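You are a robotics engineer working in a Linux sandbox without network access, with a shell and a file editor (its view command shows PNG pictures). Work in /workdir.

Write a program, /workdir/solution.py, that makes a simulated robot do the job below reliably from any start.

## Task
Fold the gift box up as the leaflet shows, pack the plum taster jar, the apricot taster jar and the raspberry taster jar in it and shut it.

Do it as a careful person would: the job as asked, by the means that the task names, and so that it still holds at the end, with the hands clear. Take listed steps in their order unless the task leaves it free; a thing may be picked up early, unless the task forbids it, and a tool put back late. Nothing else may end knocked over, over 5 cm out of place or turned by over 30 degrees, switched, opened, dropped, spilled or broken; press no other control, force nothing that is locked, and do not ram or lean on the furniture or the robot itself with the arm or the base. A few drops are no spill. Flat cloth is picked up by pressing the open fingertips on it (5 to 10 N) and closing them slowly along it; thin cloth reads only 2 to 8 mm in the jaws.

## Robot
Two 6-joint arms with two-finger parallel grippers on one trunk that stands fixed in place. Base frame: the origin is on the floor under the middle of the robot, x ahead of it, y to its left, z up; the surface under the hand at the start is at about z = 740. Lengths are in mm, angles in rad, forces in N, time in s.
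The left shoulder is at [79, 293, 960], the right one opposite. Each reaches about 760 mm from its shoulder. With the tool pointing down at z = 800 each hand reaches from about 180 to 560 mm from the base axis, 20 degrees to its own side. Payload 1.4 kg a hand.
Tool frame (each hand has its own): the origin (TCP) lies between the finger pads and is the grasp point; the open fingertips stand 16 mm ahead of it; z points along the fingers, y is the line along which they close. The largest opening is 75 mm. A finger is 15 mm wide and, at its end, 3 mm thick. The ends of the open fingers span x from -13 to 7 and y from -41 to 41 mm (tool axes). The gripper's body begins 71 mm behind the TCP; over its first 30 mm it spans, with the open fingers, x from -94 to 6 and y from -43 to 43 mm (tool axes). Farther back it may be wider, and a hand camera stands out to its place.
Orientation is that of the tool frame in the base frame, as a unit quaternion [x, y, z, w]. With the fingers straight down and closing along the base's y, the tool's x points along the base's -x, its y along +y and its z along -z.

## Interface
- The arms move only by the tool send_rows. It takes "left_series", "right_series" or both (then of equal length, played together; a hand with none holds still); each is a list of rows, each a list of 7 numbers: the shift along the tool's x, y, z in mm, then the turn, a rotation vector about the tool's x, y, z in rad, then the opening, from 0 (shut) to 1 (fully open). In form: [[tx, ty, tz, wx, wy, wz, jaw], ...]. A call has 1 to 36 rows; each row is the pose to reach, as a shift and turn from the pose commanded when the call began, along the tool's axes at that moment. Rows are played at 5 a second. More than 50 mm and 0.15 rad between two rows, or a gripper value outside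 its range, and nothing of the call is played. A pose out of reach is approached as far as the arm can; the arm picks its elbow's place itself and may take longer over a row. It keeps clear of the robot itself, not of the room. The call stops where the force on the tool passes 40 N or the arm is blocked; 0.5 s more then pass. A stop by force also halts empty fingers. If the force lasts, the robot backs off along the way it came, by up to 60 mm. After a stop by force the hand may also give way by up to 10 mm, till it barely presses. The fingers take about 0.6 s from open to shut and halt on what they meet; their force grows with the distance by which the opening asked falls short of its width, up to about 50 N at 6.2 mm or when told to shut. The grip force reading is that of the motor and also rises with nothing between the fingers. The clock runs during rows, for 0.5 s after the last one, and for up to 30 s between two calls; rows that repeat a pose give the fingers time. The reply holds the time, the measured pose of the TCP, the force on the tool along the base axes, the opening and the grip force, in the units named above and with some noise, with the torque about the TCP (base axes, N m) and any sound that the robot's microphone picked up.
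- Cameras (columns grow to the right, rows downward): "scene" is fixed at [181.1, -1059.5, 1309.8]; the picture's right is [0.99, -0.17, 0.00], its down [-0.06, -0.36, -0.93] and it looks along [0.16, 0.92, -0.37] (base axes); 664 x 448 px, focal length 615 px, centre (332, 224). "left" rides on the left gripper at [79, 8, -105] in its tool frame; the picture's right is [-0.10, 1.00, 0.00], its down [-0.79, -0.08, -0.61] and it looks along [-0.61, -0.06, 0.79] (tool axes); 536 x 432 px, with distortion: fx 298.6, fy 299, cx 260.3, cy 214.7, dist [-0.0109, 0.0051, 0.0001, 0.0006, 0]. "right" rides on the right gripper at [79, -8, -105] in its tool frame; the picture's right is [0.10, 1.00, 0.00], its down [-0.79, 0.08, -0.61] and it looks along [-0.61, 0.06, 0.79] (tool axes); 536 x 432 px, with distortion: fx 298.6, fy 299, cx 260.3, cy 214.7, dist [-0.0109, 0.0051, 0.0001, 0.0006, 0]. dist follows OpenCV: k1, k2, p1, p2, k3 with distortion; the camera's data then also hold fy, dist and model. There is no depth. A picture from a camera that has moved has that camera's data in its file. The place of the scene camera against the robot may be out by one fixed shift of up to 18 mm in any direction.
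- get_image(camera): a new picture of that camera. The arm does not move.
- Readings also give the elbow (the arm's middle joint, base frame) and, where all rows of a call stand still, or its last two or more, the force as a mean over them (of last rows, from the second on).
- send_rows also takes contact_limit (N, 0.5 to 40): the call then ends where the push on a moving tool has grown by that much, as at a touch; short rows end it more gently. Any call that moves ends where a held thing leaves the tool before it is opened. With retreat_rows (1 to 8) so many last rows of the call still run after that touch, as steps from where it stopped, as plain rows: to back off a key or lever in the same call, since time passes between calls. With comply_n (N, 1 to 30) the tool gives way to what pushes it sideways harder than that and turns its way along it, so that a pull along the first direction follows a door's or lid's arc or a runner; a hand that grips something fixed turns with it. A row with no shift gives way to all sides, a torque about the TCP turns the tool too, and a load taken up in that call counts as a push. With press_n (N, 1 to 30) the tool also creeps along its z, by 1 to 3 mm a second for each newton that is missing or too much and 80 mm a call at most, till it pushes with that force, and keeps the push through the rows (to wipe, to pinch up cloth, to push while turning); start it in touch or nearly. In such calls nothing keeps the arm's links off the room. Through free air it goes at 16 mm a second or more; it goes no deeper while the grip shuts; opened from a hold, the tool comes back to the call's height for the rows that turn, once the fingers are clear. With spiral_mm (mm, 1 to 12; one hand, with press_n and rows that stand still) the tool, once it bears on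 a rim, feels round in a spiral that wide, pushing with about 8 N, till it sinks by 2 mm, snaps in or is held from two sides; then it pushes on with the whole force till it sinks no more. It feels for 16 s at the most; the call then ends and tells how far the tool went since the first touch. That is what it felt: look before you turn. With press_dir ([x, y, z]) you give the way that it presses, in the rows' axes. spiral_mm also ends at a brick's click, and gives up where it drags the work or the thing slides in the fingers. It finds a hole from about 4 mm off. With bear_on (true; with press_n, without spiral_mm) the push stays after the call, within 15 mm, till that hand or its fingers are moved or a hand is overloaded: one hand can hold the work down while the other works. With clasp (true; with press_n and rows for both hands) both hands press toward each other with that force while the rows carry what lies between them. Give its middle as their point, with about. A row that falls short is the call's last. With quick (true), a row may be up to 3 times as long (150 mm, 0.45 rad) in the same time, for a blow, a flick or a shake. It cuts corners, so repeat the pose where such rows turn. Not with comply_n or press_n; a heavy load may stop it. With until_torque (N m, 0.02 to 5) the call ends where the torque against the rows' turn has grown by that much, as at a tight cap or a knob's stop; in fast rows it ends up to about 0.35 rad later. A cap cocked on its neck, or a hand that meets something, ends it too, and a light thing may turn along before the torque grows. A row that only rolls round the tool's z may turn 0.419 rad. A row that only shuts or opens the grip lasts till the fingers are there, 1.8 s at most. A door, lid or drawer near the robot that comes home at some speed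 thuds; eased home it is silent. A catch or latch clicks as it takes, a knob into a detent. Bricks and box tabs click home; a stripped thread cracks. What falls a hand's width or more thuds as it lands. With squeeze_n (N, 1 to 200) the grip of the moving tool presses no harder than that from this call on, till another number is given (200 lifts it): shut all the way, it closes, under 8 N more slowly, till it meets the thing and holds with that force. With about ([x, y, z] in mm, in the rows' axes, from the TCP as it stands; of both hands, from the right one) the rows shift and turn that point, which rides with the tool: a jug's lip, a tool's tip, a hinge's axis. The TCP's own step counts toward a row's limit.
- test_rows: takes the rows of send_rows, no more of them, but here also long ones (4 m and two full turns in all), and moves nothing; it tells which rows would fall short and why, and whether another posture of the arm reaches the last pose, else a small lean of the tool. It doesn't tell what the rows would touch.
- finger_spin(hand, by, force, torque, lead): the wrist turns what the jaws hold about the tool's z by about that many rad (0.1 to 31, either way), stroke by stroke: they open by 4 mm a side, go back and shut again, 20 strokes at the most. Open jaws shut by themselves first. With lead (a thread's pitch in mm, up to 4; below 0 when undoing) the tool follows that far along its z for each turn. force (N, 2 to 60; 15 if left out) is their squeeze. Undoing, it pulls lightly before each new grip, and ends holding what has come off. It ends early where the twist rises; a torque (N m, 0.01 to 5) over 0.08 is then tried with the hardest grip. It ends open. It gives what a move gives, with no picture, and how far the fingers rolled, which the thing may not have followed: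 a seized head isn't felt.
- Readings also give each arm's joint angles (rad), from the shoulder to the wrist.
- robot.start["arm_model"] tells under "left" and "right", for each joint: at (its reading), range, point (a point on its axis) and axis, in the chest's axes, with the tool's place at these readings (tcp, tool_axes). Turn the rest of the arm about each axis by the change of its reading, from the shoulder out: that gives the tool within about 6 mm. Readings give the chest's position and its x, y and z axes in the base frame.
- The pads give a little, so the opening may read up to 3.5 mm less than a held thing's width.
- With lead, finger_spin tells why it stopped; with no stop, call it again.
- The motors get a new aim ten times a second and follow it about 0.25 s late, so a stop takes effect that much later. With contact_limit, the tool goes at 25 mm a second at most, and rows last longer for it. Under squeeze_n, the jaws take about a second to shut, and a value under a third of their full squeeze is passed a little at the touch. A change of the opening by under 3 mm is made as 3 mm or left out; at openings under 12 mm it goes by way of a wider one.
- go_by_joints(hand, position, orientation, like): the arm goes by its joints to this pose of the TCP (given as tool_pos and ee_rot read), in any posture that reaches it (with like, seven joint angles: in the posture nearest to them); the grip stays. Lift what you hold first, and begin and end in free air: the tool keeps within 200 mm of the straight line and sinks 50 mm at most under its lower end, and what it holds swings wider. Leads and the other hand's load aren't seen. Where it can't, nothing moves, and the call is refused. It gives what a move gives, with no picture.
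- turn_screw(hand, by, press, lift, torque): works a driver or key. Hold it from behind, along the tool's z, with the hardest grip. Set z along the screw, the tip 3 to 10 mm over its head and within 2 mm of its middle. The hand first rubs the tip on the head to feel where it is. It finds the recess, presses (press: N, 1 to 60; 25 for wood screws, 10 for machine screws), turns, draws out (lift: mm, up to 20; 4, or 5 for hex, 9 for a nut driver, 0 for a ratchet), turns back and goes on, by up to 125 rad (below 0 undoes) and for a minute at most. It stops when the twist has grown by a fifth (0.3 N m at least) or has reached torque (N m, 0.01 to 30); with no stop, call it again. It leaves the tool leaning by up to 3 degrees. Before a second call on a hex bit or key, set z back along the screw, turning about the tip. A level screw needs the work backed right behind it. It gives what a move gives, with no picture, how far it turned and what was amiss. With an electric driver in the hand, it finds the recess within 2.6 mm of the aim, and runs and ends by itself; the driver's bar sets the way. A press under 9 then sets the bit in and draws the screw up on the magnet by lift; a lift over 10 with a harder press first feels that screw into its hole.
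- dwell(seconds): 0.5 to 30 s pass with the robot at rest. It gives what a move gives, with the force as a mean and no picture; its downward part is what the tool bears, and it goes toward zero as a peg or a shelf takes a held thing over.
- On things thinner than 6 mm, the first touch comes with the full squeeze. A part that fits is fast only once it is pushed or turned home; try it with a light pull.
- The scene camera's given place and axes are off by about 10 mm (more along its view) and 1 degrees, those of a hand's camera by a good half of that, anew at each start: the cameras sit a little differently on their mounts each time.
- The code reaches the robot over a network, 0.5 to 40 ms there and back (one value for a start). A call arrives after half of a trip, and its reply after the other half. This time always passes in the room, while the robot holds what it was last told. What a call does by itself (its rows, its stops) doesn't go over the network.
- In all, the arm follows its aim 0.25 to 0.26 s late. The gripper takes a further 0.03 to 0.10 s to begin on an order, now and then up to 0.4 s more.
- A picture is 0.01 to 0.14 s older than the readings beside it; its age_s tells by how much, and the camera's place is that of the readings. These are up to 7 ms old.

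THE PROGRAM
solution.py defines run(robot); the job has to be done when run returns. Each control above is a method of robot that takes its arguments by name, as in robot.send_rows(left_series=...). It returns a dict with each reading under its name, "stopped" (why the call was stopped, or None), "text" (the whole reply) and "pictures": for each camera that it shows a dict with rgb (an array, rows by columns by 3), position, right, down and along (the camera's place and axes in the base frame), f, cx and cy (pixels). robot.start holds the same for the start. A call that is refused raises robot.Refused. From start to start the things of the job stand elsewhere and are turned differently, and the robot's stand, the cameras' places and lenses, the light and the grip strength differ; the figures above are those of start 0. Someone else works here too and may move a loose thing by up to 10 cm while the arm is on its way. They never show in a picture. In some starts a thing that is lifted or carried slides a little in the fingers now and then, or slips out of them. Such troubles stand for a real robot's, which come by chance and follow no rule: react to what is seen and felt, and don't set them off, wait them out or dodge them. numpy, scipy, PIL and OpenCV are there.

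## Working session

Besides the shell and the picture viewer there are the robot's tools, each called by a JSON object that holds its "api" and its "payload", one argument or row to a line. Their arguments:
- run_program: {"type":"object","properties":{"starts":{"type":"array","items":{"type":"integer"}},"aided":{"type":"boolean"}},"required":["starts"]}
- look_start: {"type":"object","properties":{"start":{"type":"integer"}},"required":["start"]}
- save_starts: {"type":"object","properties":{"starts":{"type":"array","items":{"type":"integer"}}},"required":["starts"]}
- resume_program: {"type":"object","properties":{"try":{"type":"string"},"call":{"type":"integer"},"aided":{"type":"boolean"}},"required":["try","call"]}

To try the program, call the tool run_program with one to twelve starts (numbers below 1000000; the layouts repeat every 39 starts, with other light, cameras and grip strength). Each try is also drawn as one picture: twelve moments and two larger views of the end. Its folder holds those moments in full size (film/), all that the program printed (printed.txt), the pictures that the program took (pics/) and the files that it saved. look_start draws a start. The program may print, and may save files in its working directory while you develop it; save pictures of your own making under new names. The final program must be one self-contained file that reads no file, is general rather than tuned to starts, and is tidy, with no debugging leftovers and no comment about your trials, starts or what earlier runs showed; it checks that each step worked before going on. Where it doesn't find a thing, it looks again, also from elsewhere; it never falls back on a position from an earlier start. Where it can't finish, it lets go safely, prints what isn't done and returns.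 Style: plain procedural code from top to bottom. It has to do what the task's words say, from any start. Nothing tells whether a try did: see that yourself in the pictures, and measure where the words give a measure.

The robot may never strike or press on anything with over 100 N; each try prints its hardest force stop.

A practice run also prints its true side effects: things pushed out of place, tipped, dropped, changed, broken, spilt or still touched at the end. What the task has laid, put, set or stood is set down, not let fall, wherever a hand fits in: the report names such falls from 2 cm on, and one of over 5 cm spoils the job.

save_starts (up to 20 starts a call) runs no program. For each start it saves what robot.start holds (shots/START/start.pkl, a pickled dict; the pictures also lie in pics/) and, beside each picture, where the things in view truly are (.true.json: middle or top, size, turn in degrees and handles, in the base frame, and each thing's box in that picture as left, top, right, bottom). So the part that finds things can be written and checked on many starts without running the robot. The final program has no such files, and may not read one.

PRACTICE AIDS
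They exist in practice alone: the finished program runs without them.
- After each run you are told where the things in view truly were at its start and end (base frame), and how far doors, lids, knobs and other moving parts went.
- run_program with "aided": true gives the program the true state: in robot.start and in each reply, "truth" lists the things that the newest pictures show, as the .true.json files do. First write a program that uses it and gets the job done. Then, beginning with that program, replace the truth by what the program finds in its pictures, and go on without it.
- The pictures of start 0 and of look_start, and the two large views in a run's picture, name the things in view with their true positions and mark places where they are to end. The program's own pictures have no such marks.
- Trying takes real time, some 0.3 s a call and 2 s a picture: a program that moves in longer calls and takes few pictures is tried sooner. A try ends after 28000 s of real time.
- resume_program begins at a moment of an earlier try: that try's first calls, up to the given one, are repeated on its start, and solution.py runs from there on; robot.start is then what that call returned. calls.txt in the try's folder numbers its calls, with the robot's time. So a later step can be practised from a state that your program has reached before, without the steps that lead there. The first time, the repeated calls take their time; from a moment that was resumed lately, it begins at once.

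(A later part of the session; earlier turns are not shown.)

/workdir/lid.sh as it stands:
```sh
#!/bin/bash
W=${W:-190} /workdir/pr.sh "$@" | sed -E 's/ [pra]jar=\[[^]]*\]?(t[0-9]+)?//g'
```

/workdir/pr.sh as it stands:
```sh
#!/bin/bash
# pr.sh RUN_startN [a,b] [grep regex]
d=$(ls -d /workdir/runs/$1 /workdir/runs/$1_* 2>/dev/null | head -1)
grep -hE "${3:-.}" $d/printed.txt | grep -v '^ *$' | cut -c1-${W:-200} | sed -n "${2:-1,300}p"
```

```bash
cd /workdir; ./lid.sh 075_start0 | cut -c1-150
```

```text
#355 > shut_lid r box=[433 7 -89] front=90 back=89 tuck=14 lfe=90 lbe=90 lw=89 lo=90 lt=94 li=86 rfe=90 rbe=90 rw=90 ro=90 rt=94 ri=85
#357 pinch l tip[-37 51 175] err[1 -3 -9] op2 box=[433 7 -90]
#358 folded l tip[-37 37 161] err[1 -4 -3] op2 box=[433 8 -91] lid=2 tuck=81
#359 on 0.9 r tip[38 25 169] err[0 3 5] op45
#361 alone 0.6 r tip[39 24 165] err[1 1 1] op45 box=[434 8 -90] lid=5 tuck=88
#362 closed 1.5 r tip[38 26 154] err[0 3 -1] op29 tuck=118
#363 v 0.5 r tip[40 27 146] err[2 1 0] op29 tuck=130
#363 r86 in5.1 0.5 r tip[40 27 146] err[2 1 0] op29
#364 11 15 r75 m180 3.4 r tip[38 35 129] err[0 -4 -5] op30 back=91 lid=12 tuck=134
#365 27 26 r76 m135 2.9 r tip[37 21 125] err[-1 2 -3] op30 lid=24
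#367 look 317 [434.3 9.8 -89.7] 37 126 lid=35
#367 38 37 r77 m124 2.8 r tip[39 8 118] err[-1 4 -1] op30
#369 look 301 [434.5 10.2 -89.6] 47 121 lid=46
#369 49 47 r77 m118 2.7 r tip[39 -2 109] err[0 3 1] op30
#371 look 278 [434.2 10.6 -89.7] 58 131 lid=57
#371 59 58 r76 m116 3.4 r tip[40 -11 97] err[1 3 0] op30
#373 look 265 [434.6 11.3 -89.7] 69 130 box=[434 9 -90] lid=68
#373 70 68 r77 m108 3.4 r tip[39 -18 85] err[0 3 1] op30
#374 opened 0.9 r tip[39 -10 77] err[1 5 -1] op55 box=[436 9 -90] lid=75 tuck=101
#375 shut r tip[40 -17 55] err[2 3 -2] op55 lid=91 tuck=88
#380 seen 980 de[-0.5 1.5 0.6] tuck-4 |
#381 end real=555
```

```bash
cd /workdir; ./mk2 dbg
```

```text
(no output)
```

{"api": "run_program", "payload": {
  "starts": [4,6,8,9,10,11,12,13,14,15,16,17],
  "aided": true
}}

```text
start 4: the program ran to its end; ended at 814 s after 387 calls; force stops 0; side effects: none; picture: runs/076_start4/film.png
truly, at the start (base frame, mm): gift box middle [390.0, -98.0, 741.0], turned -77.0 degrees; plum taster jar middle [454.0, 348.0, 758.0], turned 112.0 degrees; gift box inside top [394.0, -97.0, 743.0], turned -77.0 degrees; apricot taster jar middle [548.0, 247.0, 758.0], turned 110.0 degrees; raspberry taster jar middle [674.0, -299.0, 758.0], turned 85.0 degrees; gift box front wall middle [311.0, -117.0, 741.0], turned to 0.0 degrees (shut 90.0, open 0.0); gift box right front ear middle [339.0, -232.0, 741.0], turned to -0.0 degrees (shut 90.0, open 0.0); gift box left front ear middle [284.0, -1.0, 741.0], turned to -0.0 degrees (shut 90.0, open 0.0); gift box right outer wall middle [419.0, -221.0, 741.0], turned to -0.0 degrees (shut 90.0, open 0.0); gift box left inner wall middle [347.0, 84.0, 741.0], turned to 0.0 degrees (shut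 90.0, open 0.0); gift box left outer wall middle [361.0, 24.0, 741.0], turned to -0.0 degrees (shut 90.0, open 0.0); gift box back wall middle [469.0, -80.0, 741.0], turned to -0.0 degrees (shut 90.0, open 0.0); gift box left wall top middle [354.0, 54.0, 741.0], turned to 0.0 degrees (shut 90.0, open 0.0); gift box right wall top middle [426.0, -251.0, 741.0], turned to 0.0 degrees (shut 90.0, open 0.0); gift box right back ear middle [495.0, -195.0, 741.0], turned to 0.0 degrees (shut 90.0, open 0.0); gift box right inner wall middle [433.0, -280.0, 741.0], turned to 0.0 degrees (shut 90.0, open 0.0)
truly, at the end (base frame, mm): gift box right wall top middle [469.0, -127.0, 796.0], turned to 92.9 degrees (shut 90.0, open 0.0); gift box right outer wall middle [469.0, -130.0, 769.0], turned to 89.5 degrees (shut 90.0, open 0.0); gift box right inner wall middle [469.0, -123.0, 769.0], turned to 86.3 degrees (shut 90.0, open 0.0); gift box left wall top middle [472.0, 63.0, 796.0], turned to 94.3 degrees (shut 90.0, open 0.0); gift box left outer wall middle [473.0, 67.0, 769.0], turned to 89.5 degrees (shut 90.0, open 0.0); gift box front wall middle [416.0, -31.0, 769.0], turned to 89.1 degrees (shut 90.0, open 0.0); gift box tuck flap middle [419.0, -31.0, 768.0], turned to 88.4 degrees (shut 90.0, open 0.0); gift box left inner wall middle [472.0, 59.0, 769.0], turned to 84.9 degrees (shut 90.0, open 0.0); gift box left lid wing middle [473.0, 55.0, 774.0], turned to 88.9 degrees (shut 90.0, open 0.0); gift box lid middle [471.0, -32.0, 794.0], turned to 91.2 degrees (shut 90.0, open 0.0); gift box back wall middle [524.0, -33.0, 769.0], turned to 91.3 degrees (shut 90.0, open 0.0)
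truly, parts that move: gift box front wall turns from 90 (shut) to 0 (open) degrees: 0 at the start, 0 to 146.3 on the way, 89.1 at the end; gift box right front ear turns from 90 (shut) to 0 (open) degrees: -0 at the start, -20.8 to 168.6 on the way, 89.5 at the end; gift box left front ear turns from 90 (shut) to 0 (open) degrees: -0 at the start, -20.8 to 168 on the way, 89.5 at the end; gift box right outer wall turns from 90 (shut) to 0 (open) degrees: -0 at the start, -0.2 to 92.4 on the way, 89.5 at the end; gift box left inner wall turns from 90 (shut) to 0 (open) degrees: 0 at the start, 0 to 106.6 on the way, 84.9 at the end; gift box left outer wall turns from 90 (shut) to 0 (open) degrees: -0 at the start, -0.2 to 90.4 on the way, 89.5 at the end; gift box back wall turns from 90 (shut) to 0 (open) degrees: -0 at the start, -0.1 to 150.4 on the way, 91.3 at the end; gift box left wall top turns from 90 (shut) to 0 (open) degrees: 0 at the start, 0 to 99 on the way, 94.3 at the end

start 6: the program ran to its end; ended at 784 s after 383 calls; force stops 0; side effects: none; picture: runs/076_start6/film.png
truly, at the start (base frame, mm): gift box middle [481.0, -28.0, 741.0], turned -117.0 degrees; plum taster jar middle [627.0, 166.0, 758.0], turned -158.0 degrees; gift box inside top [484.0, -30.0, 743.0], turned -117.0 degrees; apricot taster jar middle [533.0, 279.0, 758.0], turned -100.0 degrees; raspberry taster jar middle [410.0, -346.0, 758.0], turned 3.0 degrees; gift box right front ear middle [355.0, -97.0, 741.0], turned to -0.0 degrees (shut 90.0, open 0.0); gift box right wall top middle [408.0, -168.0, 741.0], turned to 0.0 degrees (shut 90.0, open 0.0); gift box right outer wall middle [423.0, -140.0, 741.0], turned to -0.0 degrees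 (shut 90.0, open 0.0); gift box right inner wall middle [395.0, -195.0, 741.0], turned to 0.0 degrees (shut 90.0, open 0.0); gift box front wall middle [409.0, 9.0, 741.0], turned to 0.0 degrees (shut 90.0, open 0.0); gift box right back ear middle [497.0, -170.0, 741.0], turned to 0.0 degrees (shut 90.0, open 0.0); gift box left front ear middle [464.0, 114.0, 741.0], turned to -0.0 degrees (shut 90.0, open 0.0); gift box back wall middle [553.0, -66.0, 741.0], turned to -0.0 degrees (shut 90.0, open 0.0); gift box right lid wing middle [576.0, -198.0, 741.0], turned to 0.0 degrees (shut 90.0, open 0.0); gift box left outer wall middle [539.0, 84.0, 741.0], turned to -0.0 degrees (shut 90.0, open 0.0); gift box left wall top middle [553.0, 111.0, 741.0], turned to 0.0 degrees (shut 90.0, open 0.0)
truly, at the end (base frame, mm): gift box left wall top middle [422.0, 96.0, 796.0], turned to 94.1 degrees (shut 90.0, open 0.0); gift box right wall top middle [421.0, -95.0, 796.0], turned to 92.6 degrees (shut 90.0, open 0.0); gift box left outer wall middle [422.0, 99.0, 769.0], turned to 89.5 degrees (shut 90.0, open 0.0); gift box right outer wall middle [421.0, -98.0, 769.0], turned to 89.5 degrees (shut 90.0, open 0.0); gift box left lid wing middle [423.0, 87.0, 774.0], turned to 89.7 degrees (shut 90.0, open 0.0); gift box right inner wall middle [421.0, -91.0, 769.0], turned to 86.7 degrees (shut 90.0, open 0.0); gift box right lid wing middle [421.0, -87.0, 774.0], turned to 89.7 degrees (shut 90.0, open 0.0); gift box front wall middle [367.0, 1.0, 769.0], turned to 89.1 degrees (shut 90.0, open 0.0); gift box tuck flap middle [370.0, 1.0, 768.0], turned to 88.5 degrees (shut 90.0, open 0.0); gift box lid middle [422.0, 0.0, 794.0], turned to 91.1 degrees (shut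 90.0, open 0.0); gift box back wall middle [475.0, 0.0, 769.0], turned to 91.3 degrees (shut 90.0, open 0.0)
truly, parts that move: gift box right front ear turns from 90 (shut) to 0 (open) degrees: -0 at the start, -20.5 to 168.3 on the way, 89.5 at the end; gift box right wall top turns from 90 (shut) to 0 (open) degrees: 0 at the start, -0.1 to 94.1 on the way, 92.6 at the end; gift box right outer wall turns from 90 (shut) to 0 (open) degrees: -0 at the start, -0.4 to 91.4 on the way, 89.5 at the end; gift box right inner wall turns from 90 (shut) to 0 (open) degrees: 0 at the start, -0.1 to 111 on the way, 86.7 at the end; gift box front wall turns from 90 (shut) to 0 (open) degrees: 0 at the start, 0 to 146.3 on the way, 89.1 at the end; gift box right back ear turns from 90 (shut) to 0 (open) degrees: 0 at the start, -26.5 to 162.6 on the way, 89.5 at the end; gift box left front ear turns from 90 (shut) to 0 (open) degrees: -0 at the start, -20.5 to 166.5 on the way, 89.5 at the end; gift box back wall turns from 90 (shut) to 0 (open) degrees: -0 at the start, -0.1 to 148.7 on the way, 91.3 at the end

start 8: the program ran to its end; ended at 797 s after 393 calls; force stops 1, the hardest at 40 N; side effects: none; picture: runs/076_start8/film.png
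truly, at the start (base frame, mm): gift box middle [519.0, -67.0, 741.0], turned 15.0 degrees; plum taster jar middle [348.0, 143.0, 758.0], turned 87.0 degrees; gift box inside top [518.0, -63.0, 743.0], turned 15.0 degrees; apricot taster jar middle [376.0, 395.0, 758.0], turned -153.0 degrees; raspberry taster jar middle [509.0, -373.0, 758.0], turned -38.0 degrees; gift box left lid wing middle [374.0, 63.0, 741.0], turned to 0.0 degrees (shut 90.0, open 0.0); gift box left back ear middle [384.0, -20.0, 741.0], turned to 0.0 degrees (shut 90.0, open 0.0); gift box left inner wall middle [338.0, -115.0, 741.0], turned to 0.0 degrees (shut 90.0, open 0.0); gift box tuck flap middle [457.0, 163.0, 741.0], turned to -0.0 degrees (shut 90.0, open 0.0); gift box left wall top middle [367.0, -107.0, 741.0], turned to 0.0 degrees (shut 90.0, open 0.0); gift box lid middle [477.0, 89.0, 741.0], turned to -0.0 degrees (shut 90.0, open 0.0); gift box left outer wall middle [397.0, -99.0, 741.0], turned to -0.0 degrees (shut 90.0, open 0.0); gift box back wall middle [498.0, 12.0, 741.0], turned to -0.0 degrees (shut 90.0, open 0.0); gift box left front ear middle [425.0, -175.0, 741.0], turned to -0.0 degrees (shut 90.0, open 0.0); gift box right lid wing middle [580.0, 118.0, 741.0], turned to 0.0 degrees (shut 90.0, open 0.0); gift box right back ear middle [613.0, 42.0, 741.0], turned to 0.0 degrees (shut 90.0, open 0.0)
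truly, at the end (base frame, mm): gift box right wall top middle [449.0, -140.0, 797.0], turned to 79.3 degrees (shut 90.0, open 0.0); gift box right outer wall middle [449.0, -143.0, 769.0], turned to 89.6 degrees (shut 90.0, open 0.0); gift box right inner wall middle [449.0, -136.0, 771.0], turned to 99.8 degrees (shut 90.0, open 0.0); gift box front wall middle [387.0, -50.0, 769.0], turned to 89.1 degrees (shut 90.0, open 0.0); gift box tuck flap middle [390.0, -50.0, 768.0], turned to 88.3 degrees (shut 90.0, open 0.0); gift box left wall top middle [432.0, 50.0, 796.0], turned to 93.4 degrees (shut 90.0, open 0.0); gift box lid middle [441.0, -45.0, 794.0], turned to 91.2 degrees (shut 90.0, open 0.0); gift box left outer wall middle [432.0, 53.0, 769.0], turned to 89.5 degrees (shut 90.0, open 0.0); gift box left inner wall middle [433.0, 46.0, 769.0], turned to 85.8 degrees (shut 90.0, open 0.0); gift box left lid wing middle [434.0, 42.0, 774.0], turned to 89.6 degrees (shut 90.0, open 0.0); gift box back wall middle [494.0, -40.0, 769.0], turned to 91.3 degrees (shut 90.0, open 0.0)
truly, parts that move: gift box left lid wing turns from 90 (shut) to 0 (open) degrees: 0 at the start, -0.3 to 172 on the way, 89.6 at the end; gift box left back ear turns from 90 (shut) to 0 (open) degrees: 0 at the start, -30.6 to 165.1 on the way, 89.5 at the end; gift box left inner wall turns from 90 (shut) to 0 (open) degrees: 0 at the start, 0 to 110.8 on the way, 85.8 at the end; gift box tuck flap turns from 90 (shut) to 0 (open) degrees: -0 at the start, -0 to 130.4 on the way, 88.3 at the end; gift box left wall top turns from 90 (shut) to 0 (open) degrees: 0 at the start, 0 to 99 on the way, 93.4 at the end; gift box lid turns from 90 (shut) to 0 (open) degrees: -0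 at the start, -6.5 to 91.2 on the way, 91.2 at the end; gift box left outer wall turns from 90 (shut) to 0 (open) degrees: -0 at the start, -0.1 to 90.4 on the way, 89.5 at the end; gift box back wall turns from 90 (shut) to 0 (open) degrees: -0 at the start, -0.1 to 150.3 on the way, 91.3 at the end

start 9: the program ran to its end; ended at 772 s after 372 calls; force stops 0; side effects: none; picture: runs/076_start9/film.png
truly, at the start (base frame, mm): gift box middle [428.0, -73.0, 741.0], turned -88.0 degrees; plum taster jar middle [388.0, 314.0, 758.0], turned -90.0 degrees; gift box inside top [432.0, -73.0, 743.0], turned -88.0 degrees; apricot taster jar middle [622.0, 114.0, 758.0], turned -164.0 degrees; raspberry taster jar middle [583.0, -256.0, 758.0], turned -119.0 degrees; gift box front wall middle [347.0, -75.0, 741.0], turned to 0.0 degrees (shut 90.0, open 0.0); gift box right front ear middle [351.0, -194.0, 741.0], turned to -0.0 degrees (shut 90.0, open 0.0); gift box left front ear middle [344.0, 43.0, 741.0], turned to -0.0 degrees (shut 90.0, open 0.0); gift box left inner wall middle [422.0, 114.0, 741.0], turned to 0.0 degrees (shut 90.0, open 0.0); gift box left wall top middle [423.0, 84.0, 741.0], turned to 0.0 degrees (shut 90.0, open 0.0); gift box left outer wall middle [424.0, 53.0, 741.0], turned to -0.0 degrees (shut 90.0, open 0.0); gift box right outer wall middle [432.0, -199.0, 741.0], turned to -0.0 degrees (shut 90.0, open 0.0); gift box right wall top middle [432.0, -230.0, 741.0], turned to 0.0 degrees (shut 90.0, open 0.0); gift box right inner wall middle [433.0, -260.0, 741.0], turned to 0.0 degrees (shut 90.0, open 0.0); gift box back wall middle [509.0, -71.0, 741.0], turned to -0.0 degrees (shut 90.0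, open 0.0); gift box right back ear middle [511.0, -189.0, 741.0], turned to 0.0 degrees (shut 90.0, open 0.0)
truly, at the end (base frame, mm): gift box middle [441.0, -27.0, 741.0], turned -89.0 degrees; gift box right wall top middle [443.0, -122.0, 796.0], turned to 93.7 degrees (shut 90.0, open 0.0); gift box right outer wall middle [443.0, -125.0, 769.0], turned to 89.5 degrees (shut 90.0, open 0.0); gift box right inner wall middle [443.0, -118.0, 769.0], turned to 85.6 degrees (shut 90.0, open 0.0); gift box right lid wing middle [443.0, -114.0, 774.0], turned to 89.9 degrees (shut 90.0, open 0.0); gift box left wall top middle [439.0, 69.0, 796.0], turned to 94.0 degrees (shut 90.0, open 0.0); gift box left outer wall middle [439.0, 72.0, 769.0], turned to 89.5 degrees (shut 90.0, open 0.0); gift box left inner wall middle [439.0, 65.0, 769.0], turned to 85.2 degrees (shut 90.0, open 0.0); gift box left lid wing middle [439.0, 60.0, 774.0], turned to 90.0 degrees (shut 90.0, open 0.0); gift box front wall middle [386.0, -28.0, 769.0], turned to 89.1 degrees (shut 90.0, open 0.0); gift box tuck flap middle [389.0, -28.0, 768.0], turned to 88.4 degrees (shut 90.0, open 0.0); gift box lid middle [441.0, -27.0, 794.0], turned to 91.2 degrees (shut 90.0, open 0.0); gift box back wall middle [494.0, -26.0, 769.0], turned to 91.3 degrees (shut 90.0, open 0.0)
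truly, parts that move: gift box front wall turns from 90 (shut) to 0 (open) degrees: 0 at the start, 0 to 148.6 on the way, 89.1 at the end; gift box right front ear turns from 90 (shut) to 0 (open) degrees: -0 at the start, -26.3 to 166.6 on the way, 89.4 at the end; gift box left front ear turns from 90 (shut) to 0 (open) degrees: -0 at the start, -26.3 to 167.2 on the way, 89.5 at the end; gift box left inner wall turns from 90 (shut) to 0 (open) degrees: 0 at the start, -0.1 to 110.5 on the way, 85.2 at the end; gift box left wall top turns from 90 (shut) to 0 (open) degrees: 0 at the start, 0 to 99 on the way, 94 at the end; gift box left outer wall turns from 90 (shut) to 0 (open) degrees: -0 at the start, -0.5 to 90.4 on the way, 89.5 at the end; gift box right outer wall turns from 90 (shut) to 0 (open) degrees: -0 at the start, -0.1 to 92.2 on the way, 89.5 at the end; gift box right wall top turns from 90 (shut) to 0 (open) degrees: 0 at the start, 0 to 94.6 on the way, 93.7 at the end

start 10: the program ran to its end; ended at 753 s after 367 calls; force stops 0; side effects: none; picture: runs/076_start10/film.png
truly, at the start (base frame, mm): gift box middle [369.0, -13.0, 741.0], turned -93.0 degrees; plum taster jar middle [291.0, 211.0, 758.0], turned 40.0 degrees; gift box inside top [373.0, -13.0, 743.0], turned -93.0 degrees; apricot taster jar middle [475.0, 266.0, 758.0], turned 54.0 degrees; raspberry taster jar middle [398.0, -356.0, 758.0], turned 122.0 degrees; gift box right wall top middle [360.0, -169.0, 741.0], turned to 0.0 degrees (shut 90.0, open 0.0); gift box right inner wall middle [358.0, -199.0, 741.0], turned to 0.0 degrees (shut 90.0, open 0.0); gift box left inner wall middle [381.0, 174.0, 741.0], turned to 0.0 degrees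 (shut 90.0, open 0.0); gift box right outer wall middle [362.0, -138.0, 741.0], turned to -0.0 degrees (shut 90.0, open 0.0); gift box left wall top middle [379.0, 144.0, 741.0], turned to 0.0 degrees (shut 90.0, open 0.0); gift box left outer wall middle [377.0, 113.0, 741.0], turned to -0.0 degrees (shut 90.0, open 0.0); gift box right front ear middle [282.0, -126.0, 741.0], turned to -0.0 degrees (shut 90.0, open 0.0); gift box left front ear middle [297.0, 111.0, 741.0], turned to -0.0 degrees (shut 90.0, open 0.0); gift box right back ear middle [442.0, -136.0, 741.0], turned to 0.0 degrees (shut 90.0, open 0.0); gift box left back ear middle [457.0, 101.0, 741.0], turned to 0.0 degrees (shut 90.0, open 0.0); gift box right lid wing middle [525.0, -129.0, 741.0], turned to 0.0 degrees (shut 90.0, open 0.0)
truly, at the end (base frame, mm): gift box left wall top middle [436.0, 103.0, 796.0], turned to 92.7 degrees (shut 90.0, open 0.0); gift box left outer wall middle [436.0, 107.0, 769.0], turned to 89.5 degrees (shut 90.0, open 0.0); gift box right wall top middle [438.0, -87.0, 796.0], turned to 92.9 degrees (shut 90.0, open 0.0); gift box left inner wall middle [436.0, 100.0, 769.0], turned to 86.6 degrees (shut 90.0, open 0.0); gift box left lid wing middle [437.0, 95.0, 774.0], turned to 90.3 degrees (shut 90.0, open 0.0); gift box right outer wall middle [438.0, -90.0, 769.0], turned to 89.5 degrees (shut 90.0, open 0.0); gift box right inner wall middle [438.0, -83.0, 769.0], turned to 86.4 degrees (shut 90.0, open 0.0); gift box right lid wing middle [438.0, -79.0, 774.0], turned to 89.8 degrees (shut 90.0, open 0.0); gift box front wall middle [383.0, 8.0, 769.0], turned to 89.2 degrees (shut 90.0, open 0.0); gift box tuck flap middle [386.0, 8.0, 768.0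], turned to 88.2 degrees (shut 90.0, open 0.0); gift box lid middle [438.0, 8.0, 794.0], turned to 91.3 degrees (shut 90.0, open 0.0); gift box back wall middle [491.0, 9.0, 769.0], turned to 91.2 degrees (shut 90.0, open 0.0)
truly, parts that move: gift box right wall top turns from 90 (shut) to 0 (open) degrees: 0 at the start, 0 to 94.9 on the way, 92.9 at the end; gift box right inner wall turns from 90 (shut) to 0 (open) degrees: 0 at the start, 0 to 109.8 on the way, 86.4 at the end; gift box left inner wall turns from 90 (shut) to 0 (open) degrees: 0 at the start, -0.2 to 111.4 on the way, 86.6 at the end; gift box right outer wall turns from 90 (shut) to 0 (open) degrees: -0 at the start, -0.1 to 90.4 on the way, 89.5 at the end; gift box left wall top turns from 90 (shut) to 0 (open) degrees: 0 at the start, -0.8 to 99.1 on the way, 92.7 at the end; gift box left outer wall turns from 90 (shut) to 0 (open) degrees: -0 at the start, -0.2 to 90.4 on the way, 89.5 at the end; gift box right front ear turns from 90 (shut) to 0 (open) degrees: -0 at the start, -25.5 to 169.7 on the way, 89.4 at the end; gift box left front ear turns from 90 (shut) to 0 (open) degrees: -0 at the start, -25.5 to 165.7 on the way, 89.5 at the end

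start 11: the program ran to its end; ended at 789 s after 389 calls; force stops 0; side effects: none; picture: runs/076_start11/film.png
truly, at the start (base frame, mm): gift box middle [385.0, 103.0, 741.0], turned 63.0 degrees; plum taster jar middle [352.0, 360.0, 758.0], turned 180.0 degrees; gift box inside top [381.0, 105.0, 743.0], turned 63.0 degrees; apricot taster jar middle [446.0, 369.0, 758.0], turned 5.0 degrees; raspberry taster jar middle [352.0, -202.0, 758.0], turned -145.0 degrees; gift box left inner wall middle [301.0, -65.0, 741.0], turned to 0.0 degrees (shut 90.0, open 0.0); gift box left wall top middle [315.0, -38.0, 741.0], turned to 0.0 degrees (shut 90.0, open 0.0); gift box left outer wall middle [329.0, -10.0, 741.0], turned to -0.0 degrees (shut 90.0, open 0.0); gift box left back ear middle [260.0, 33.0, 741.0], turned to 0.0 degrees (shut 90.0, open 0.0); gift box right lid wing middle [288.0, 271.0, 741.0], turned to 0.0 degrees (shut 90.0, open 0.0); gift box right back ear middle [366.0, 245.0, 741.0], turned to 0.0 degrees (shut 90.0, open 0.0); gift box left front ear middle [404.0, -39.0, 741.0], turned to -0.0 degrees (shut 90.0, open 0.0); gift box left lid wing middle [192.0, 79.0, 741.0], turned to 0.0 degrees (shut 90.0, open 0.0); gift box right inner wall middle [469.0, 270.0, 741.0], turned to 0.0 degrees (shut 90.0, open 0.0); gift box right wall top middle [455.0, 243.0, 741.0], turned to 0.0 degrees (shut 90.0, open 0.0); gift box right outer wall middle [441.0, 216.0, 741.0], turned to -0.0 degrees (shut 90.0, open 0.0)
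truly, at the end (base frame, mm): gift box right wall top middle [431.0, -93.0, 796.0], turned to 93.2 degrees (shut 90.0, open 0.0); gift box left wall top middle [430.0, 97.0, 796.0], turned to 94.4 degrees (shut 90.0, open 0.0); gift box right outer wall middle [431.0, -96.0, 769.0], turned to 89.5 degrees (shut 90.0, open 0.0); gift box left outer wall middle [430.0, 101.0, 769.0], turned to 89.5 degrees (shut 90.0, open 0.0); gift box right inner wall middle [431.0, -89.0, 769.0], turned to 86.1 degrees (shut 90.0, open 0.0); gift box right lid wing middle [431.0, -85.0, 774.0], turned to 89.9 degrees (shut 90.0, open 0.0); gift box left lid wing middle [431.0, 89.0, 774.0], turned to 90.0 degrees (shut 90.0, open 0.0); gift box front wall middle [376.0, 2.0, 769.0], turned to 89.2 degrees (shut 90.0, open 0.0); gift box tuck flap middle [379.0, 2.0, 768.0], turned to 88.3 degrees (shut 90.0, open 0.0); gift box lid middle [431.0, 2.0, 794.0], turned to 91.2 degrees (shut 90.0, open 0.0); gift box back wall middle [484.0, 2.0, 769.0], turned to 91.3 degrees (shut 90.0, open 0.0)
truly, parts that move: gift box left inner wall turns from 90 (shut) to 0 (open) degrees: 0 at the start, 0 to 106.3 on the way, 84.8 at the end; gift box left wall top turns from 90 (shut) to 0 (open) degrees: 0 at the start, -0.6 to 99.1 on the way, 94.4 at the end; gift box left outer wall turns from 90 (shut) to 0 (open) degrees: -0 at the start, -0.2 to 90.4 on the way, 89.5 at the end; gift box left back ear turns from 90 (shut) to 0 (open) degrees: 0 at the start, -27.9 to 160.4 on the way, 89.5 at the end; gift box right lid wing turns from 90 (shut) to 0 (open) degrees: 0 at the start, -0.9 to 172 on the way, 89.9 at the end; gift box right back ear turns from 90 (shut) to 0 (open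) degrees: 0 at the start, -27.9 to 163 on the way, 89.5 at the end; gift box left front ear turns from 90 (shut) to 0 (open) degrees: -0 at the start, -23.6 to 168.3 on the way, 89.5 at the end; gift box left lid wing turns from 90 (shut) to 0 (open) degrees: 0 at the start, 0 to 172 on the way, 90 at the end

start 12: the program ran to its end; ended at 777 s after 383 calls; force stops 0; side effects: none; picture: runs/076_start12/film.png
truly, at the start (base frame, mm): gift box middle [565.0, -59.0, 741.0], turned 115.0 degrees; plum taster jar middle [461.0, 290.0, 758.0], turned -110.0 degrees; gift box inside top [562.0, -61.0, 743.0], turned 115.0 degrees; apricot taster jar middle [370.0, 122.0, 758.0], turned -99.0 degrees; raspberry taster jar middle [526.0, -329.0, 758.0], turned -25.0 degrees; gift box right inner wall middle [487.0, 111.0, 741.0], turned to 0.0 degrees (shut 90.0, open 0.0); gift box right wall top middle [499.0, 83.0, 741.0], turned to 0.0 degrees (shut 90.0, open 0.0); gift box tuck flap middle [349.0, -159.0, 741.0], turned to -0.0 degrees (shut 90.0, open 0.0); gift box right back ear middle [443.0, 15.0, 741.0], turned to 0.0 degrees (shut 90.0, open 0.0); gift box right outer wall middle [512.0, 55.0, 741.0], turned to -0.0 degrees (shut 90.0, open 0.0); gift box right lid wing middle [373.0, -30.0, 741.0], turned to 0.0 degrees (shut 90.0, open 0.0); gift box lid middle [419.0, -127.0, 741.0], turned to -0.0 degrees (shut 90.0, open 0.0); gift box right front ear middle [588.0, 82.0, 741.0], turned to -0.0 degrees (shut 90.0, open 0.0); gift box left lid wing middle [463.0, -225.0, 741.0], turned to 0.0 degrees (shut 90.0, open 0.0); gift box back wall middle [491.0, -94.0, 741.0], turned to -0.0 degrees (shut 90.0, open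 0.0); gift box left back ear middle [542.0, -201.0, 741.0], turned to 0.0 degrees (shut 90.0, open 0.0)
truly, at the end (base frame, mm): gift box left wall top middle [446.0, 111.0, 796.0], turned to 94.1 degrees (shut 90.0, open 0.0); gift box left outer wall middle [446.0, 114.0, 769.0], turned to 89.5 degrees (shut 90.0, open 0.0); gift box left inner wall middle [446.0, 107.0, 769.0], turned to 85.1 degrees (shut 90.0, open 0.0); gift box left lid wing middle [446.0, 103.0, 774.0], turned to 90.0 degrees (shut 90.0, open 0.0); gift box right wall top middle [443.0, -79.0, 796.0], turned to 92.4 degrees (shut 90.0, open 0.0); gift box right outer wall middle [443.0, -83.0, 769.0], turned to 89.5 degrees (shut 90.0, open 0.0); gift box right inner wall middle [443.0, -75.0, 769.0], turned to 86.8 degrees (shut 90.0, open 0.0); gift box right lid wing middle [444.0, -71.0, 774.0], turned to 89.9 degrees (shut 90.0, open 0.0); gift box front wall middle [390.0, 17.0, 769.0], turned to 89.1 degrees (shut 90.0, open 0.0); gift box tuck flap middle [393.0, 17.0, 768.0], turned to 88.3 degrees (shut 90.0, open 0.0); gift box lid middle [445.0, 16.0, 794.0], turned to 91.2 degrees (shut 90.0, open 0.0); gift box back wall middle [498.0, 15.0, 769.0], turned to 91.3 degrees (shut 90.0, open 0.0)
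truly, parts that move: gift box right inner wall turns from 90 (shut) to 0 (open) degrees: 0 at the start, 0 to 111.3 on the way, 86.8 at the end; gift box right wall top turns from 90 (shut) to 0 (open) degrees: 0 at the start, 0 to 94.2 on the way, 92.4 at the end; gift box tuck flap turns from 90 (shut) to 0 (open) degrees: -0 at the start, -0 to 134.4 on the way, 88.3 at the end; gift box right back ear turns from 90 (shut) to 0 (open) degrees: 0 at the start, -29.4 to 163.8 on the way, 89.5 at the end; gift box right outer wall turns from 90 (shut) to 0 (open) degrees: -0 at the start, -0.1 to 90.9 on the way, 89.5 at the end; gift box right lid wing turns from 90 (shut) to 0 (open) degrees: 0 at the start, 0 to 172 on the way, 89.9 at the end; gift box lid turns from 90 (shut) to 0 (open) degrees: -0 at the start, -6.1 to 91.2 on the way, 91.2 at the end; gift box right front ear turns from 90 (shut) to 0 (open) degrees: -0 at the start, -27.1 to 170.6 on the way, 89.4 at the end

start 13: the program ran to its end; ended at 783 s after 380 calls; force stops 0; side effects: none; picture: runs/076_start13/film.png
truly, at the start (base frame, mm): gift box middle [435.0, -146.0, 741.0], turned 109.0 degrees; plum taster jar middle [462.0, 177.0, 758.0], turned -95.0 degrees; gift box inside top [431.0, -147.0, 743.0], turned 109.0 degrees; apricot taster jar middle [533.0, 252.0, 758.0], turned -120.0 degrees; raspberry taster jar middle [390.0, -498.0, 758.0], turned 41.0 degrees; gift box right inner wall middle [374.0, 31.0, 741.0], turned to 0.0 degrees (shut 90.0, open 0.0); gift box right back ear middle [321.0, -60.0, 741.0], turned to 0.0 degrees (shut 90.0, open 0.0); gift box right wall top middle [384.0, 3.0, 741.0], turned to 0.0 degrees (shut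 90.0, open 0.0); gift box lid middle [282.0, -198.0, 741.0], turned to -0.0 degrees (shut 90.0, open 0.0); gift box right outer wall middle [394.0, -27.0, 741.0], turned to -0.0 degrees (shut 90.0, open 0.0); gift box left lid wing middle [316.0, -300.0, 741.0], turned to 0.0 degrees (shut 90.0, open 0.0); gift box right lid wing middle [247.0, -97.0, 741.0], turned to 0.0 degrees (shut 90.0, open 0.0); gift box back wall middle [358.0, -172.0, 741.0], turned to -0.0 degrees (shut 90.0, open 0.0); gift box left back ear middle [398.0, -284.0, 741.0], turned to 0.0 degrees (shut 90.0, open 0.0); gift box tuck flap middle [210.0, -223.0, 741.0], turned to -0.0 degrees (shut 90.0, open 0.0); gift box right front ear middle [472.0, -8.0, 741.0], turned to -0.0 degrees (shut 90.0, open 0.0)
truly, at the end (base frame, mm): gift box left wall top middle [437.0, 108.0, 796.0], turned to 93.5 degrees (shut 90.0, open 0.0); gift box left outer wall middle [437.0, 111.0, 769.0], turned to 89.5 degrees (shut 90.0, open 0.0); gift box right wall top middle [437.0, -82.0, 796.0], turned to 93.5 degrees (shut 90.0, open 0.0); gift box left lid wing middle [437.0, 100.0, 774.0], turned to 89.7 degrees (shut 90.0, open 0.0); gift box right outer wall middle [437.0, -86.0, 769.0], turned to 89.5 degrees (shut 90.0, open 0.0); gift box right inner wall middle [437.0, -79.0, 769.0], turned to 85.8 degrees (shut 90.0, open 0.0); gift box right lid wing middle [437.0, -74.0, 774.0], turned to 89.9 degrees (shut 90.0, open 0.0); gift box front wall middle [382.0, 13.0, 769.0], turned to 89.1 degrees (shut 90.0, open 0.0); gift box tuck flap middle [385.0, 13.0, 768.0], turned to 88.3 degrees (shut 90.0, open 0.0); gift box lid middle [437.0, 13.0, 794.0], turned to 91.2 degrees (shut 90.0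, open 0.0); gift box back wall middle [490.0, 13.0, 769.0], turned to 91.3 degrees (shut 90.0, open 0.0)
truly, parts that move: gift box right inner wall turns from 90 (shut) to 0 (open) degrees: 0 at the start, 0 to 110.8 on the way, 85.8 at the end; gift box right back ear turns from 90 (shut) to 0 (open) degrees: 0 at the start, -29.4 to 164.7 on the way, 89.5 at the end; gift box right wall top turns from 90 (shut) to 0 (open) degrees: 0 at the start, -0.1 to 94.2 on the way, 93.5 at the end; gift box lid turns from 90 (shut) to 0 (open) degrees: -0 at the start, -6.3 to 91.2 on the way, 91.2 at the end; gift box right outer wall turns from 90 (shut) to 0 (open) degrees: -0 at the start, -0.2 to 91.4 on the way, 89.5 at the end; gift box left lid wing turns from 90 (shut) to 0 (open) degrees: 0 at the start, -0.1 to 171.8 on the way, 89.7 at the end; gift box right lid wing turns from 90 (shut) to 0 (open) degrees: 0 at the start, -1.5 to 172 on the way, 89.9 at the end; gift box back wall turns from 90 (shut) to 0 (open) degrees: -0 at the start, -0 to 150 on the way, 91.3 at the end

start 14: the program ran to its end; ended at 755 s after 359 calls; force stops 0; side effects: none; picture: runs/076_start14/film.png
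truly, at the start (base frame, mm): gift box middle [453.0, 107.0, 741.0], turned 33.0 degrees; plum taster jar middle [437.0, 495.0, 758.0], turned 97.0 degrees; gift box inside top [450.0, 111.0, 743.0], turned 33.0 degrees; apricot taster jar middle [659.0, 343.0, 758.0], turned -78.0 degrees; raspberry taster jar middle [436.0, -190.0, 758.0], turned -112.0 degrees; gift box left inner wall middle [296.0, 4.0, 741.0], turned to 0.0 degrees (shut 90.0, open 0.0); gift box left wall top middle [322.0, 21.0, 741.0], turned to 0.0 degrees (shut 90.0, open 0.0); gift box tuck flap middle [322.0, 306.0, 741.0], turned to -0.0 degrees (shut 90.0, open 0.0); gift box left outer wall middle [347.0, 38.0, 741.0], turned to -0.0 degrees (shut 90.0, open 0.0); gift box lid middle [364.0, 242.0, 741.0], turned to -0.0 degrees (shut 90.0, open 0.0); gift box right lid wing middle [453.0, 302.0, 741.0], turned to 0.0 degrees (shut 90.0, open 0.0); gift box left back ear middle [309.0, 109.0, 741.0], turned to 0.0 degrees (shut 90.0, open 0.0); gift box left front ear middle [398.0, -25.0, 741.0], turned to -0.0 degrees (shut 90.0, open 0.0); gift box back wall middle [408.0, 176.0, 741.0], turned to -0.0 degrees (shut 90.0, open 0.0); gift box left lid wing middle [274.0, 184.0, 741.0], turned to 0.0 degrees (shut 90.0, open 0.0); gift box right back ear middle [507.0, 240.0, 741.0], turned to 0.0 degrees (shut 90.0, open 0.0)
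truly, at the end (base frame, mm): gift box right wall top middle [430.0, -111.0, 797.0], turned to 87.9 degrees (shut 90.0, open 0.0); gift box right outer wall middle [430.0, -114.0, 769.0], turned to 89.5 degrees (shut 90.0, open 0.0); gift box right inner wall middle [430.0, -107.0, 770.0], turned to 91.3 degrees (shut 90.0, open 0.0); gift box right lid wing middle [430.0, -103.0, 774.0], turned to 89.7 degrees (shut 90.0, open 0.0); gift box left wall top middle [430.0, 79.0, 796.0], turned to 94.2 degrees (shut 90.0, open 0.0); gift box left outer wall middle [430.0, 83.0, 769.0], turned to 89.5 degrees (shut 90.0, open 0.0); gift box left inner wall middle [430.0, 76.0, 769.0], turned to 85.1 degrees (shut 90.0, open 0.0); gift box left lid wing middle [431.0, 71.0, 774.0], turned to 89.8 degrees (shut 90.0, open 0.0); gift box front wall middle [376.0, -16.0, 769.0], turned to 89.2 degrees (shut 90.0, open 0.0); gift box tuck flap middle [379.0, -16.0, 768.0], turned to 88.3 degrees (shut 90.0, open 0.0); gift box lid middle [430.0, -16.0, 794.0], turned to 91.2 degrees (shut 90.0, open 0.0); gift box back wall middle [483.0, -16.0, 769.0], turned to 91.3 degrees (shut 90.0, open 0.0)
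truly, parts that move: gift box left inner wall turns from 90 (shut) to 0 (open) degrees: 0 at the start, 0 to 107.3 on the way, 85.1 at the end; gift box left wall top turns from 90 (shut) to 0 (open) degrees: 0 at the start, -0.1 to 99.2 on the way, 94.2 at the end; gift box tuck flap turns from 90 (shut) to 0 (open) degrees: -0 at the start, -0 to 129 on the way, 88.3 at the end; gift box left outer wall turns from 90 (shut) to 0 (open) degrees: -0 at the start, -0.2 to 90.4 on the way, 89.5 at the end; gift box lid turns from 90 (shut) to 0 (open) degrees: -0 at the start, -6 to 91.2 on the way, 91.2 at the end; gift box right lid wing turns from 90 (shut) to 0 (open) degrees: 0 at the start, -0.8 to 172 on the way, 89.7 at the end; gift box left back ear turns from 90 (shut) to 0 (open) degrees: 0 at the start, -29.3 to 165.6 on the way, 89.5 at the end; gift box left front ear turns from 90 (shut) to 0 (open) degrees: -0 at the start, -23.4 to 168.5 on the way, 89.5 at the end

start 15: the program ran to its end; ended at 696 s after 394 calls; force stops 0; side effects: none; picture: runs/076_start15/film.png
truly, at the start (base frame, mm): gift box middle [335.0, -58.0, 741.0], turned -102.0 degrees; plum taster jar middle [459.0, 230.0, 758.0], turned 95.0 degrees; gift box inside top [338.0, -59.0, 743.0], turned -102.0 degrees; apricot taster jar middle [273.0, 214.0, 758.0], turned 108.0 degrees; raspberry taster jar middle [384.0, -344.0, 758.0], turned -129.0 degrees; gift box right outer wall middle [308.0, -181.0, 741.0], turned to -0.0 degrees (shut 90.0, open 0.0); gift box right wall top middle [301.0, -212.0, 741.0], turned to 0.0 degrees (shut 90.0, open 0.0); gift box right front ear middle [231.0, -157.0, 741.0], turned to -0.0 degrees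 (shut 90.0, open 0.0); gift box right back ear middle [388.0, -191.0, 741.0], turned to 0.0 degrees (shut 90.0, open 0.0); gift box right inner wall middle [295.0, -241.0, 741.0], turned to 0.0 degrees (shut 90.0, open 0.0); gift box front wall middle [255.0, -41.0, 741.0], turned to 0.0 degrees (shut 90.0, open 0.0); gift box back wall middle [414.0, -75.0, 741.0], turned to -0.0 degrees (shut 90.0, open 0.0); gift box left inner wall middle [374.0, 125.0, 741.0], turned to 0.0 degrees (shut 90.0, open 0.0); gift box left front ear middle [281.0, 75.0, 741.0], turned to -0.0 degrees (shut 90.0, open 0.0); gift box left wall top middle [368.0, 95.0, 741.0], turned to 0.0 degrees (shut 90.0, open 0.0); gift box left outer wall middle [361.0, 65.0, 741.0], turned to -0.0 degrees (shut 90.0, open 0.0)
truly, at the end (base frame, mm): gift box middle [422.0, 3.0, 741.0], turned -89.0 degrees; gift box inside top [426.0, 3.0, 743.0], turned -89.0 degrees; raspberry taster jar middle [389.0, -418.0, 758.0], turned -138.0 degrees; gift box left wall top middle [421.0, 99.0, 796.0], turned to 93.5 degrees (shut 90.0, open 0.0); gift box left lid wing middle [479.0, 111.0, 850.0], turned to 0.7 degrees (shut 90.0, open 0.0); gift box right wall top middle [423.0, -92.0, 796.0], turned to 93.4 degrees (shut 90.0, open 0.0); gift box right lid wing middle [481.0, -103.0, 850.0], turned to 0.5 degrees (shut 90.0, open 0.0); gift box left outer wall middle [421.0, 102.0, 769.0], turned to 89.5 degrees (shut 90.0, open 0.0); gift box left inner wall middle [422.0, 95.0, 769.0], turned to 85.7 degrees (shut 90.0, open 0.0); gift box right outer wall middle [424.0, -95.0, 769.0], turned to 89.5 degrees (shut 90.0, open 0.0); gift box right inner wall middle [423.0, -88.0, 769.0], turned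 to 85.8 degrees (shut 90.0, open 0.0); gift box right back ear middle [454.0, -92.0, 768.0], turned to 89.5 degrees (shut 90.0, open 0.0); gift box front wall middle [368.0, 3.0, 769.0], turned to 89.4 degrees (shut 90.0, open 0.0); gift box tuck flap middle [478.0, 4.0, 925.0], turned to 12.5 degrees (shut 90.0, open 0.0); gift box lid middle [480.0, 4.0, 849.0], turned to -1.4 degrees (shut 90.0, open 0.0); gift box back wall middle [477.0, 4.0, 769.0], turned to 88.9 degrees (shut 90.0, open 0.0)
truly, parts that move: gift box right outer wall turns from 90 (shut) to 0 (open) degrees: -0 at the start, -0.1 to 90.7 on the way, 89.5 at the end; gift box right wall top turns from 90 (shut) to 0 (open) degrees: 0 at the start, -0.1 to 94.9 on the way, 93.4 at the end; gift box right front ear turns from 90 (shut) to 0 (open) degrees: -0 at the start, -22.6 to 169.1 on the way, 89.4 at the end; gift box right back ear turns from 90 (shut) to 0 (open) degrees: 0 at the start, -29.1 to 164.3 on the way, 89.5 at the end; gift box right inner wall turns from 90 (shut) to 0 (open) degrees: 0 at the start, 0 to 111.9 on the way, 85.8 at the end; gift box front wall turns from 90 (shut) to 0 (open) degrees: 0 at the start, 0 to 146.9 on the way, 89.4 at the end; gift box back wall turns from 90 (shut) to 0 (open) degrees: -0 at the start, -0 to 149.9 on the way, 88.9 at the end; gift box left inner wall turns from 90 (shut) to 0 (open) degrees: 0 at the start, -0.1 to 110.9 on the way, 85.7 at the end

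start 16: the program ran to its end; ended at 799 s after 400 calls; force stops 0; side effects: none; picture: runs/076_start16/film.png
truly, at the start (base frame, mm): gift box middle [371.0, 77.0, 741.0], turned -63.0 degrees; plum taster jar middle [261.0, 333.0, 758.0], turned 16.0 degrees; gift box inside top [374.0, 78.0, 743.0], turned -63.0 degrees; apricot taster jar middle [544.0, 278.0, 758.0], turned -3.0 degrees; raspberry taster jar middle [526.0, -225.0, 758.0], turned 69.0 degrees; gift box left back ear middle [389.0, 219.0, 741.0], turned to 0.0 degrees (shut 90.0, open 0.0); gift box front wall middle [298.0, 40.0, 741.0], turned to 0.0 degrees (shut 90.0, open 0.0); gift box left wall top middle [301.0, 217.0, 741.0], turned to 0.0 degrees (shut 90.0, open 0.0); gift box left inner wall middle [287.0, 244.0, 741.0], turned to 0.0 degrees (shut 90.0, open 0.0); gift box right front ear middle [352.0, -65.0, 741.0], turned to -0.0 degrees (shut 90.0, open 0.0); gift box left outer wall middle [314.0, 189.0, 741.0], turned to -0.0 degrees (shut 90.0, open 0.0); gift box left lid wing middle [468.0, 245.0, 741.0], turned to 0.0 degrees (shut 90.0, open 0.0); gift box right outer wall middle [427.0, -36.0, 741.0], turned to -0.0 degrees (shut 90.0, open 0.0); gift box back wall middle [444.0, 113.0, 741.0], turned to -0.0 degrees (shut 90.0, open 0.0); gift box left front ear middle [246.0, 147.0, 741.0], turned to -0.0 degrees (shut 90.0, open 0.0); gift box right wall top middle [441.0, -64.0, 741.0], turned to 0.0 degrees (shut 90.0, open 0.0)
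truly, at the end (base frame, mm): gift box right wall top middle [445.0, -132.0, 796.0], turned to 92.1 degrees (shut 90.0, open 0.0); gift box right outer wall middle [445.0, -135.0, 769.0], turned to 89.5 degrees (shut 90.0, open 0.0); gift box right lid wing middle [445.0, -124.0, 774.0], turned to 89.9 degrees (shut 90.0, open 0.0); gift box right inner wall middle [445.0, -128.0, 769.0], turned to 87.1 degrees (shut 90.0, open 0.0); gift box front wall middle [388.0, -38.0, 769.0], turned to 89.1 degrees (shut 90.0, open 0.0); gift box left wall top middle [440.0, 58.0, 796.0], turned to 93.4 degrees (shut 90.0, open 0.0); gift box tuck flap middle [391.0, -38.0, 768.0], turned to 88.4 degrees (shut 90.0, open 0.0); gift box left outer wall middle [440.0, 62.0, 769.0], turned to 89.5 degrees (shut 90.0, open 0.0); gift box lid middle [443.0, -37.0, 794.0], turned to 91.2 degrees (shut 90.0, open 0.0); gift box left inner wall middle [440.0, 54.0, 769.0], turned to 85.8 degrees (shut 90.0, open 0.0); gift box left lid wing middle [441.0, 50.0, 774.0], turned to 90.1 degrees (shut 90.0, open 0.0); gift box back wall middle [496.0, -36.0, 769.0], turned to 91.3 degrees (shut 90.0, open 0.0)
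truly, parts that move: gift box left back ear turns from 90 (shut) to 0 (open) degrees: 0 at the start, -26.7 to 165.4 on the way, 89.5 at the end; gift box front wall turns from 90 (shut) to 0 (open) degrees: 0 at the start, -0.1 to 148.2 on the way, 89.1 at the end; gift box left wall top turns from 90 (shut) to 0 (open) degrees: 0 at the start, 0 to 99.1 on the way, 93.4 at the end; gift box left inner wall turns from 90 (shut) to 0 (open) degrees: 0 at the start, 0 to 110.9 on the way, 85.8 at the end; gift box right front ear turns from 90 (shut) to 0 (open) degrees: -0 at the start, -26.3 to 171.5 on the way, 89.5 at the end; gift box left outer wall turns from 90 (shut) to 0 (open) degrees: -0 at the start, -0.2 to 90.4 on the way, 89.5 at the end; gift box left lid wing turns from 90 (shut) to 0 (open) degrees: 0 at the start, 0 to 172 on the way, 90.1 at the end; gift box right outer wall turns from 90 (shut) to 0 (open) degrees: -0 at the start, -0.1 to 90.7 on the way, 89.5 at the end

start 17: the program ran to its end; ended at 835 s after 419 calls; force stops 0; side effects: none; picture: runs/076_start17/film.png
truly, at the start (base frame, mm): gift box middle [345.0, -7.0, 741.0], turned -55.0 degrees; plum taster jar middle [534.0, 294.0, 758.0], turned 43.0 degrees; gift box inside top [348.0, -4.0, 743.0], turned -55.0 degrees; apricot taster jar middle [459.0, 232.0, 758.0], turned -54.0 degrees; raspberry taster jar middle [475.0, -264.0, 758.0], turned -67.0 degrees; gift box front wall middle [278.0, -53.0, 741.0], turned to 0.0 degrees (shut 90.0, open 0.0); gift box right front ear middle [347.0, -150.0, 741.0], turned to -0.0 degrees (shut 90.0, open 0.0); gift box right outer wall middle [417.0, -110.0, 741.0], turned to -0.0 degrees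 (shut 90.0, open 0.0); gift box right wall top middle [435.0, -135.0, 741.0], turned to 0.0 degrees (shut 90.0, open 0.0); gift box right inner wall middle [452.0, -160.0, 741.0], turned to 0.0 degrees (shut 90.0, open 0.0); gift box back wall middle [412.0, 40.0, 741.0], turned to -0.0 degrees (shut 90.0, open 0.0); gift box right back ear middle [479.0, -58.0, 741.0], turned to 0.0 degrees (shut 90.0, open 0.0); gift box left front ear middle [211.0, 45.0, 741.0], turned to -0.0 degrees (shut 90.0, open 0.0); gift box left outer wall middle [273.0, 97.0, 741.0], turned to -0.0 degrees (shut 90.0, open 0.0); gift box left wall top middle [255.0, 122.0, 741.0], turned to 0.0 degrees (shut 90.0, open 0.0); gift box left back ear middle [343.0, 136.0, 741.0], turned to 0.0 degrees (shut 90.0, open 0.0)
truly, at the end (base frame, mm): gift box middle [451.0, -21.0, 741.0], turned -87.0 degrees; plum taster jar middle [419.0, 12.0, 761.0], turned 53.0 degrees; gift box inside top [455.0, -21.0, 743.0], turned -87.0 degrees; apricot taster jar middle [465.0, -23.0, 761.0], turned -41.0 degrees; raspberry taster jar middle [429.0, -62.0, 761.0], turned -70.0 degrees; gift box right lid wing middle [457.0, -108.0, 821.0], turned to 89.6 degrees (shut 90.0, open 0.0); gift box right wall top middle [456.0, -117.0, 796.0], turned to 93.0 degrees (shut 90.0, open 0.0); gift box right outer wall middle [456.0, -120.0, 769.0], turned to 89.5 degrees (shut 90.0, open 0.0); gift box right inner wall middle [456.0, -113.0, 769.0], turned to 86.3 degrees (shut 90.0, open 0.0); gift box left lid wing middle [449.0, 65.0, 821.0], turned to 90.0 degrees (shut 90.0, open 0.0); gift box tuck flap middle [411.0, -23.0, 859.0], turned to 78.3 degrees (shut 90.0, open 0.0); gift box left wall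 top middle [447.0, 74.0, 796.0], turned to 92.7 degrees (shut 90.0, open 0.0); gift box left outer wall middle [447.0, 77.0, 769.0], turned to 89.5 degrees (shut 90.0, open 0.0); gift box left inner wall middle [447.0, 70.0, 769.0], turned to 86.6 degrees (shut 90.0, open 0.0); gift box front wall middle [397.0, -24.0, 769.0], turned to 89.4 degrees (shut 90.0, open 0.0); gift box lid middle [468.0, -21.0, 834.0], turned to 42.7 degrees (shut 90.0, open 0.0)
truly, parts that move: gift box front wall turns from 90 (shut) to 0 (open) degrees: 0 at the start, -0.1 to 143.3 on the way, 89.4 at the end; gift box right front ear turns from 90 (shut) to 0 (open) degrees: -0 at the start, -14.9 to 165.7 on the way, 89.4 at the end; gift box right outer wall turns from 90 (shut) to 0 (open) degrees: -0 at the start, -0.1 to 92 on the way, 89.5 at the end; gift box right wall top turns from 90 (shut) to 0 (open) degrees: 0 at the start, 0 to 94.3 on the way, 93 at the end; gift box right inner wall turns from 90 (shut) to 0 (open) degrees: 0 at the start, 0 to 110.6 on the way, 86.3 at the end; gift box back wall turns from 90 (shut) to 0 (open) degrees: -0 at the start, -0.1 to 150.3 on the way, 91.1 at the end; gift box right back ear turns from 90 (shut) to 0 (open) degrees: 0 at the start, -30.6 to 164.2 on the way, 89.5 at the end; gift box left front ear turns from 90 (shut) to 0 (open) degrees: -0 at the start, -14.9 to 167.7 on the way, 89.5 at the end
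```

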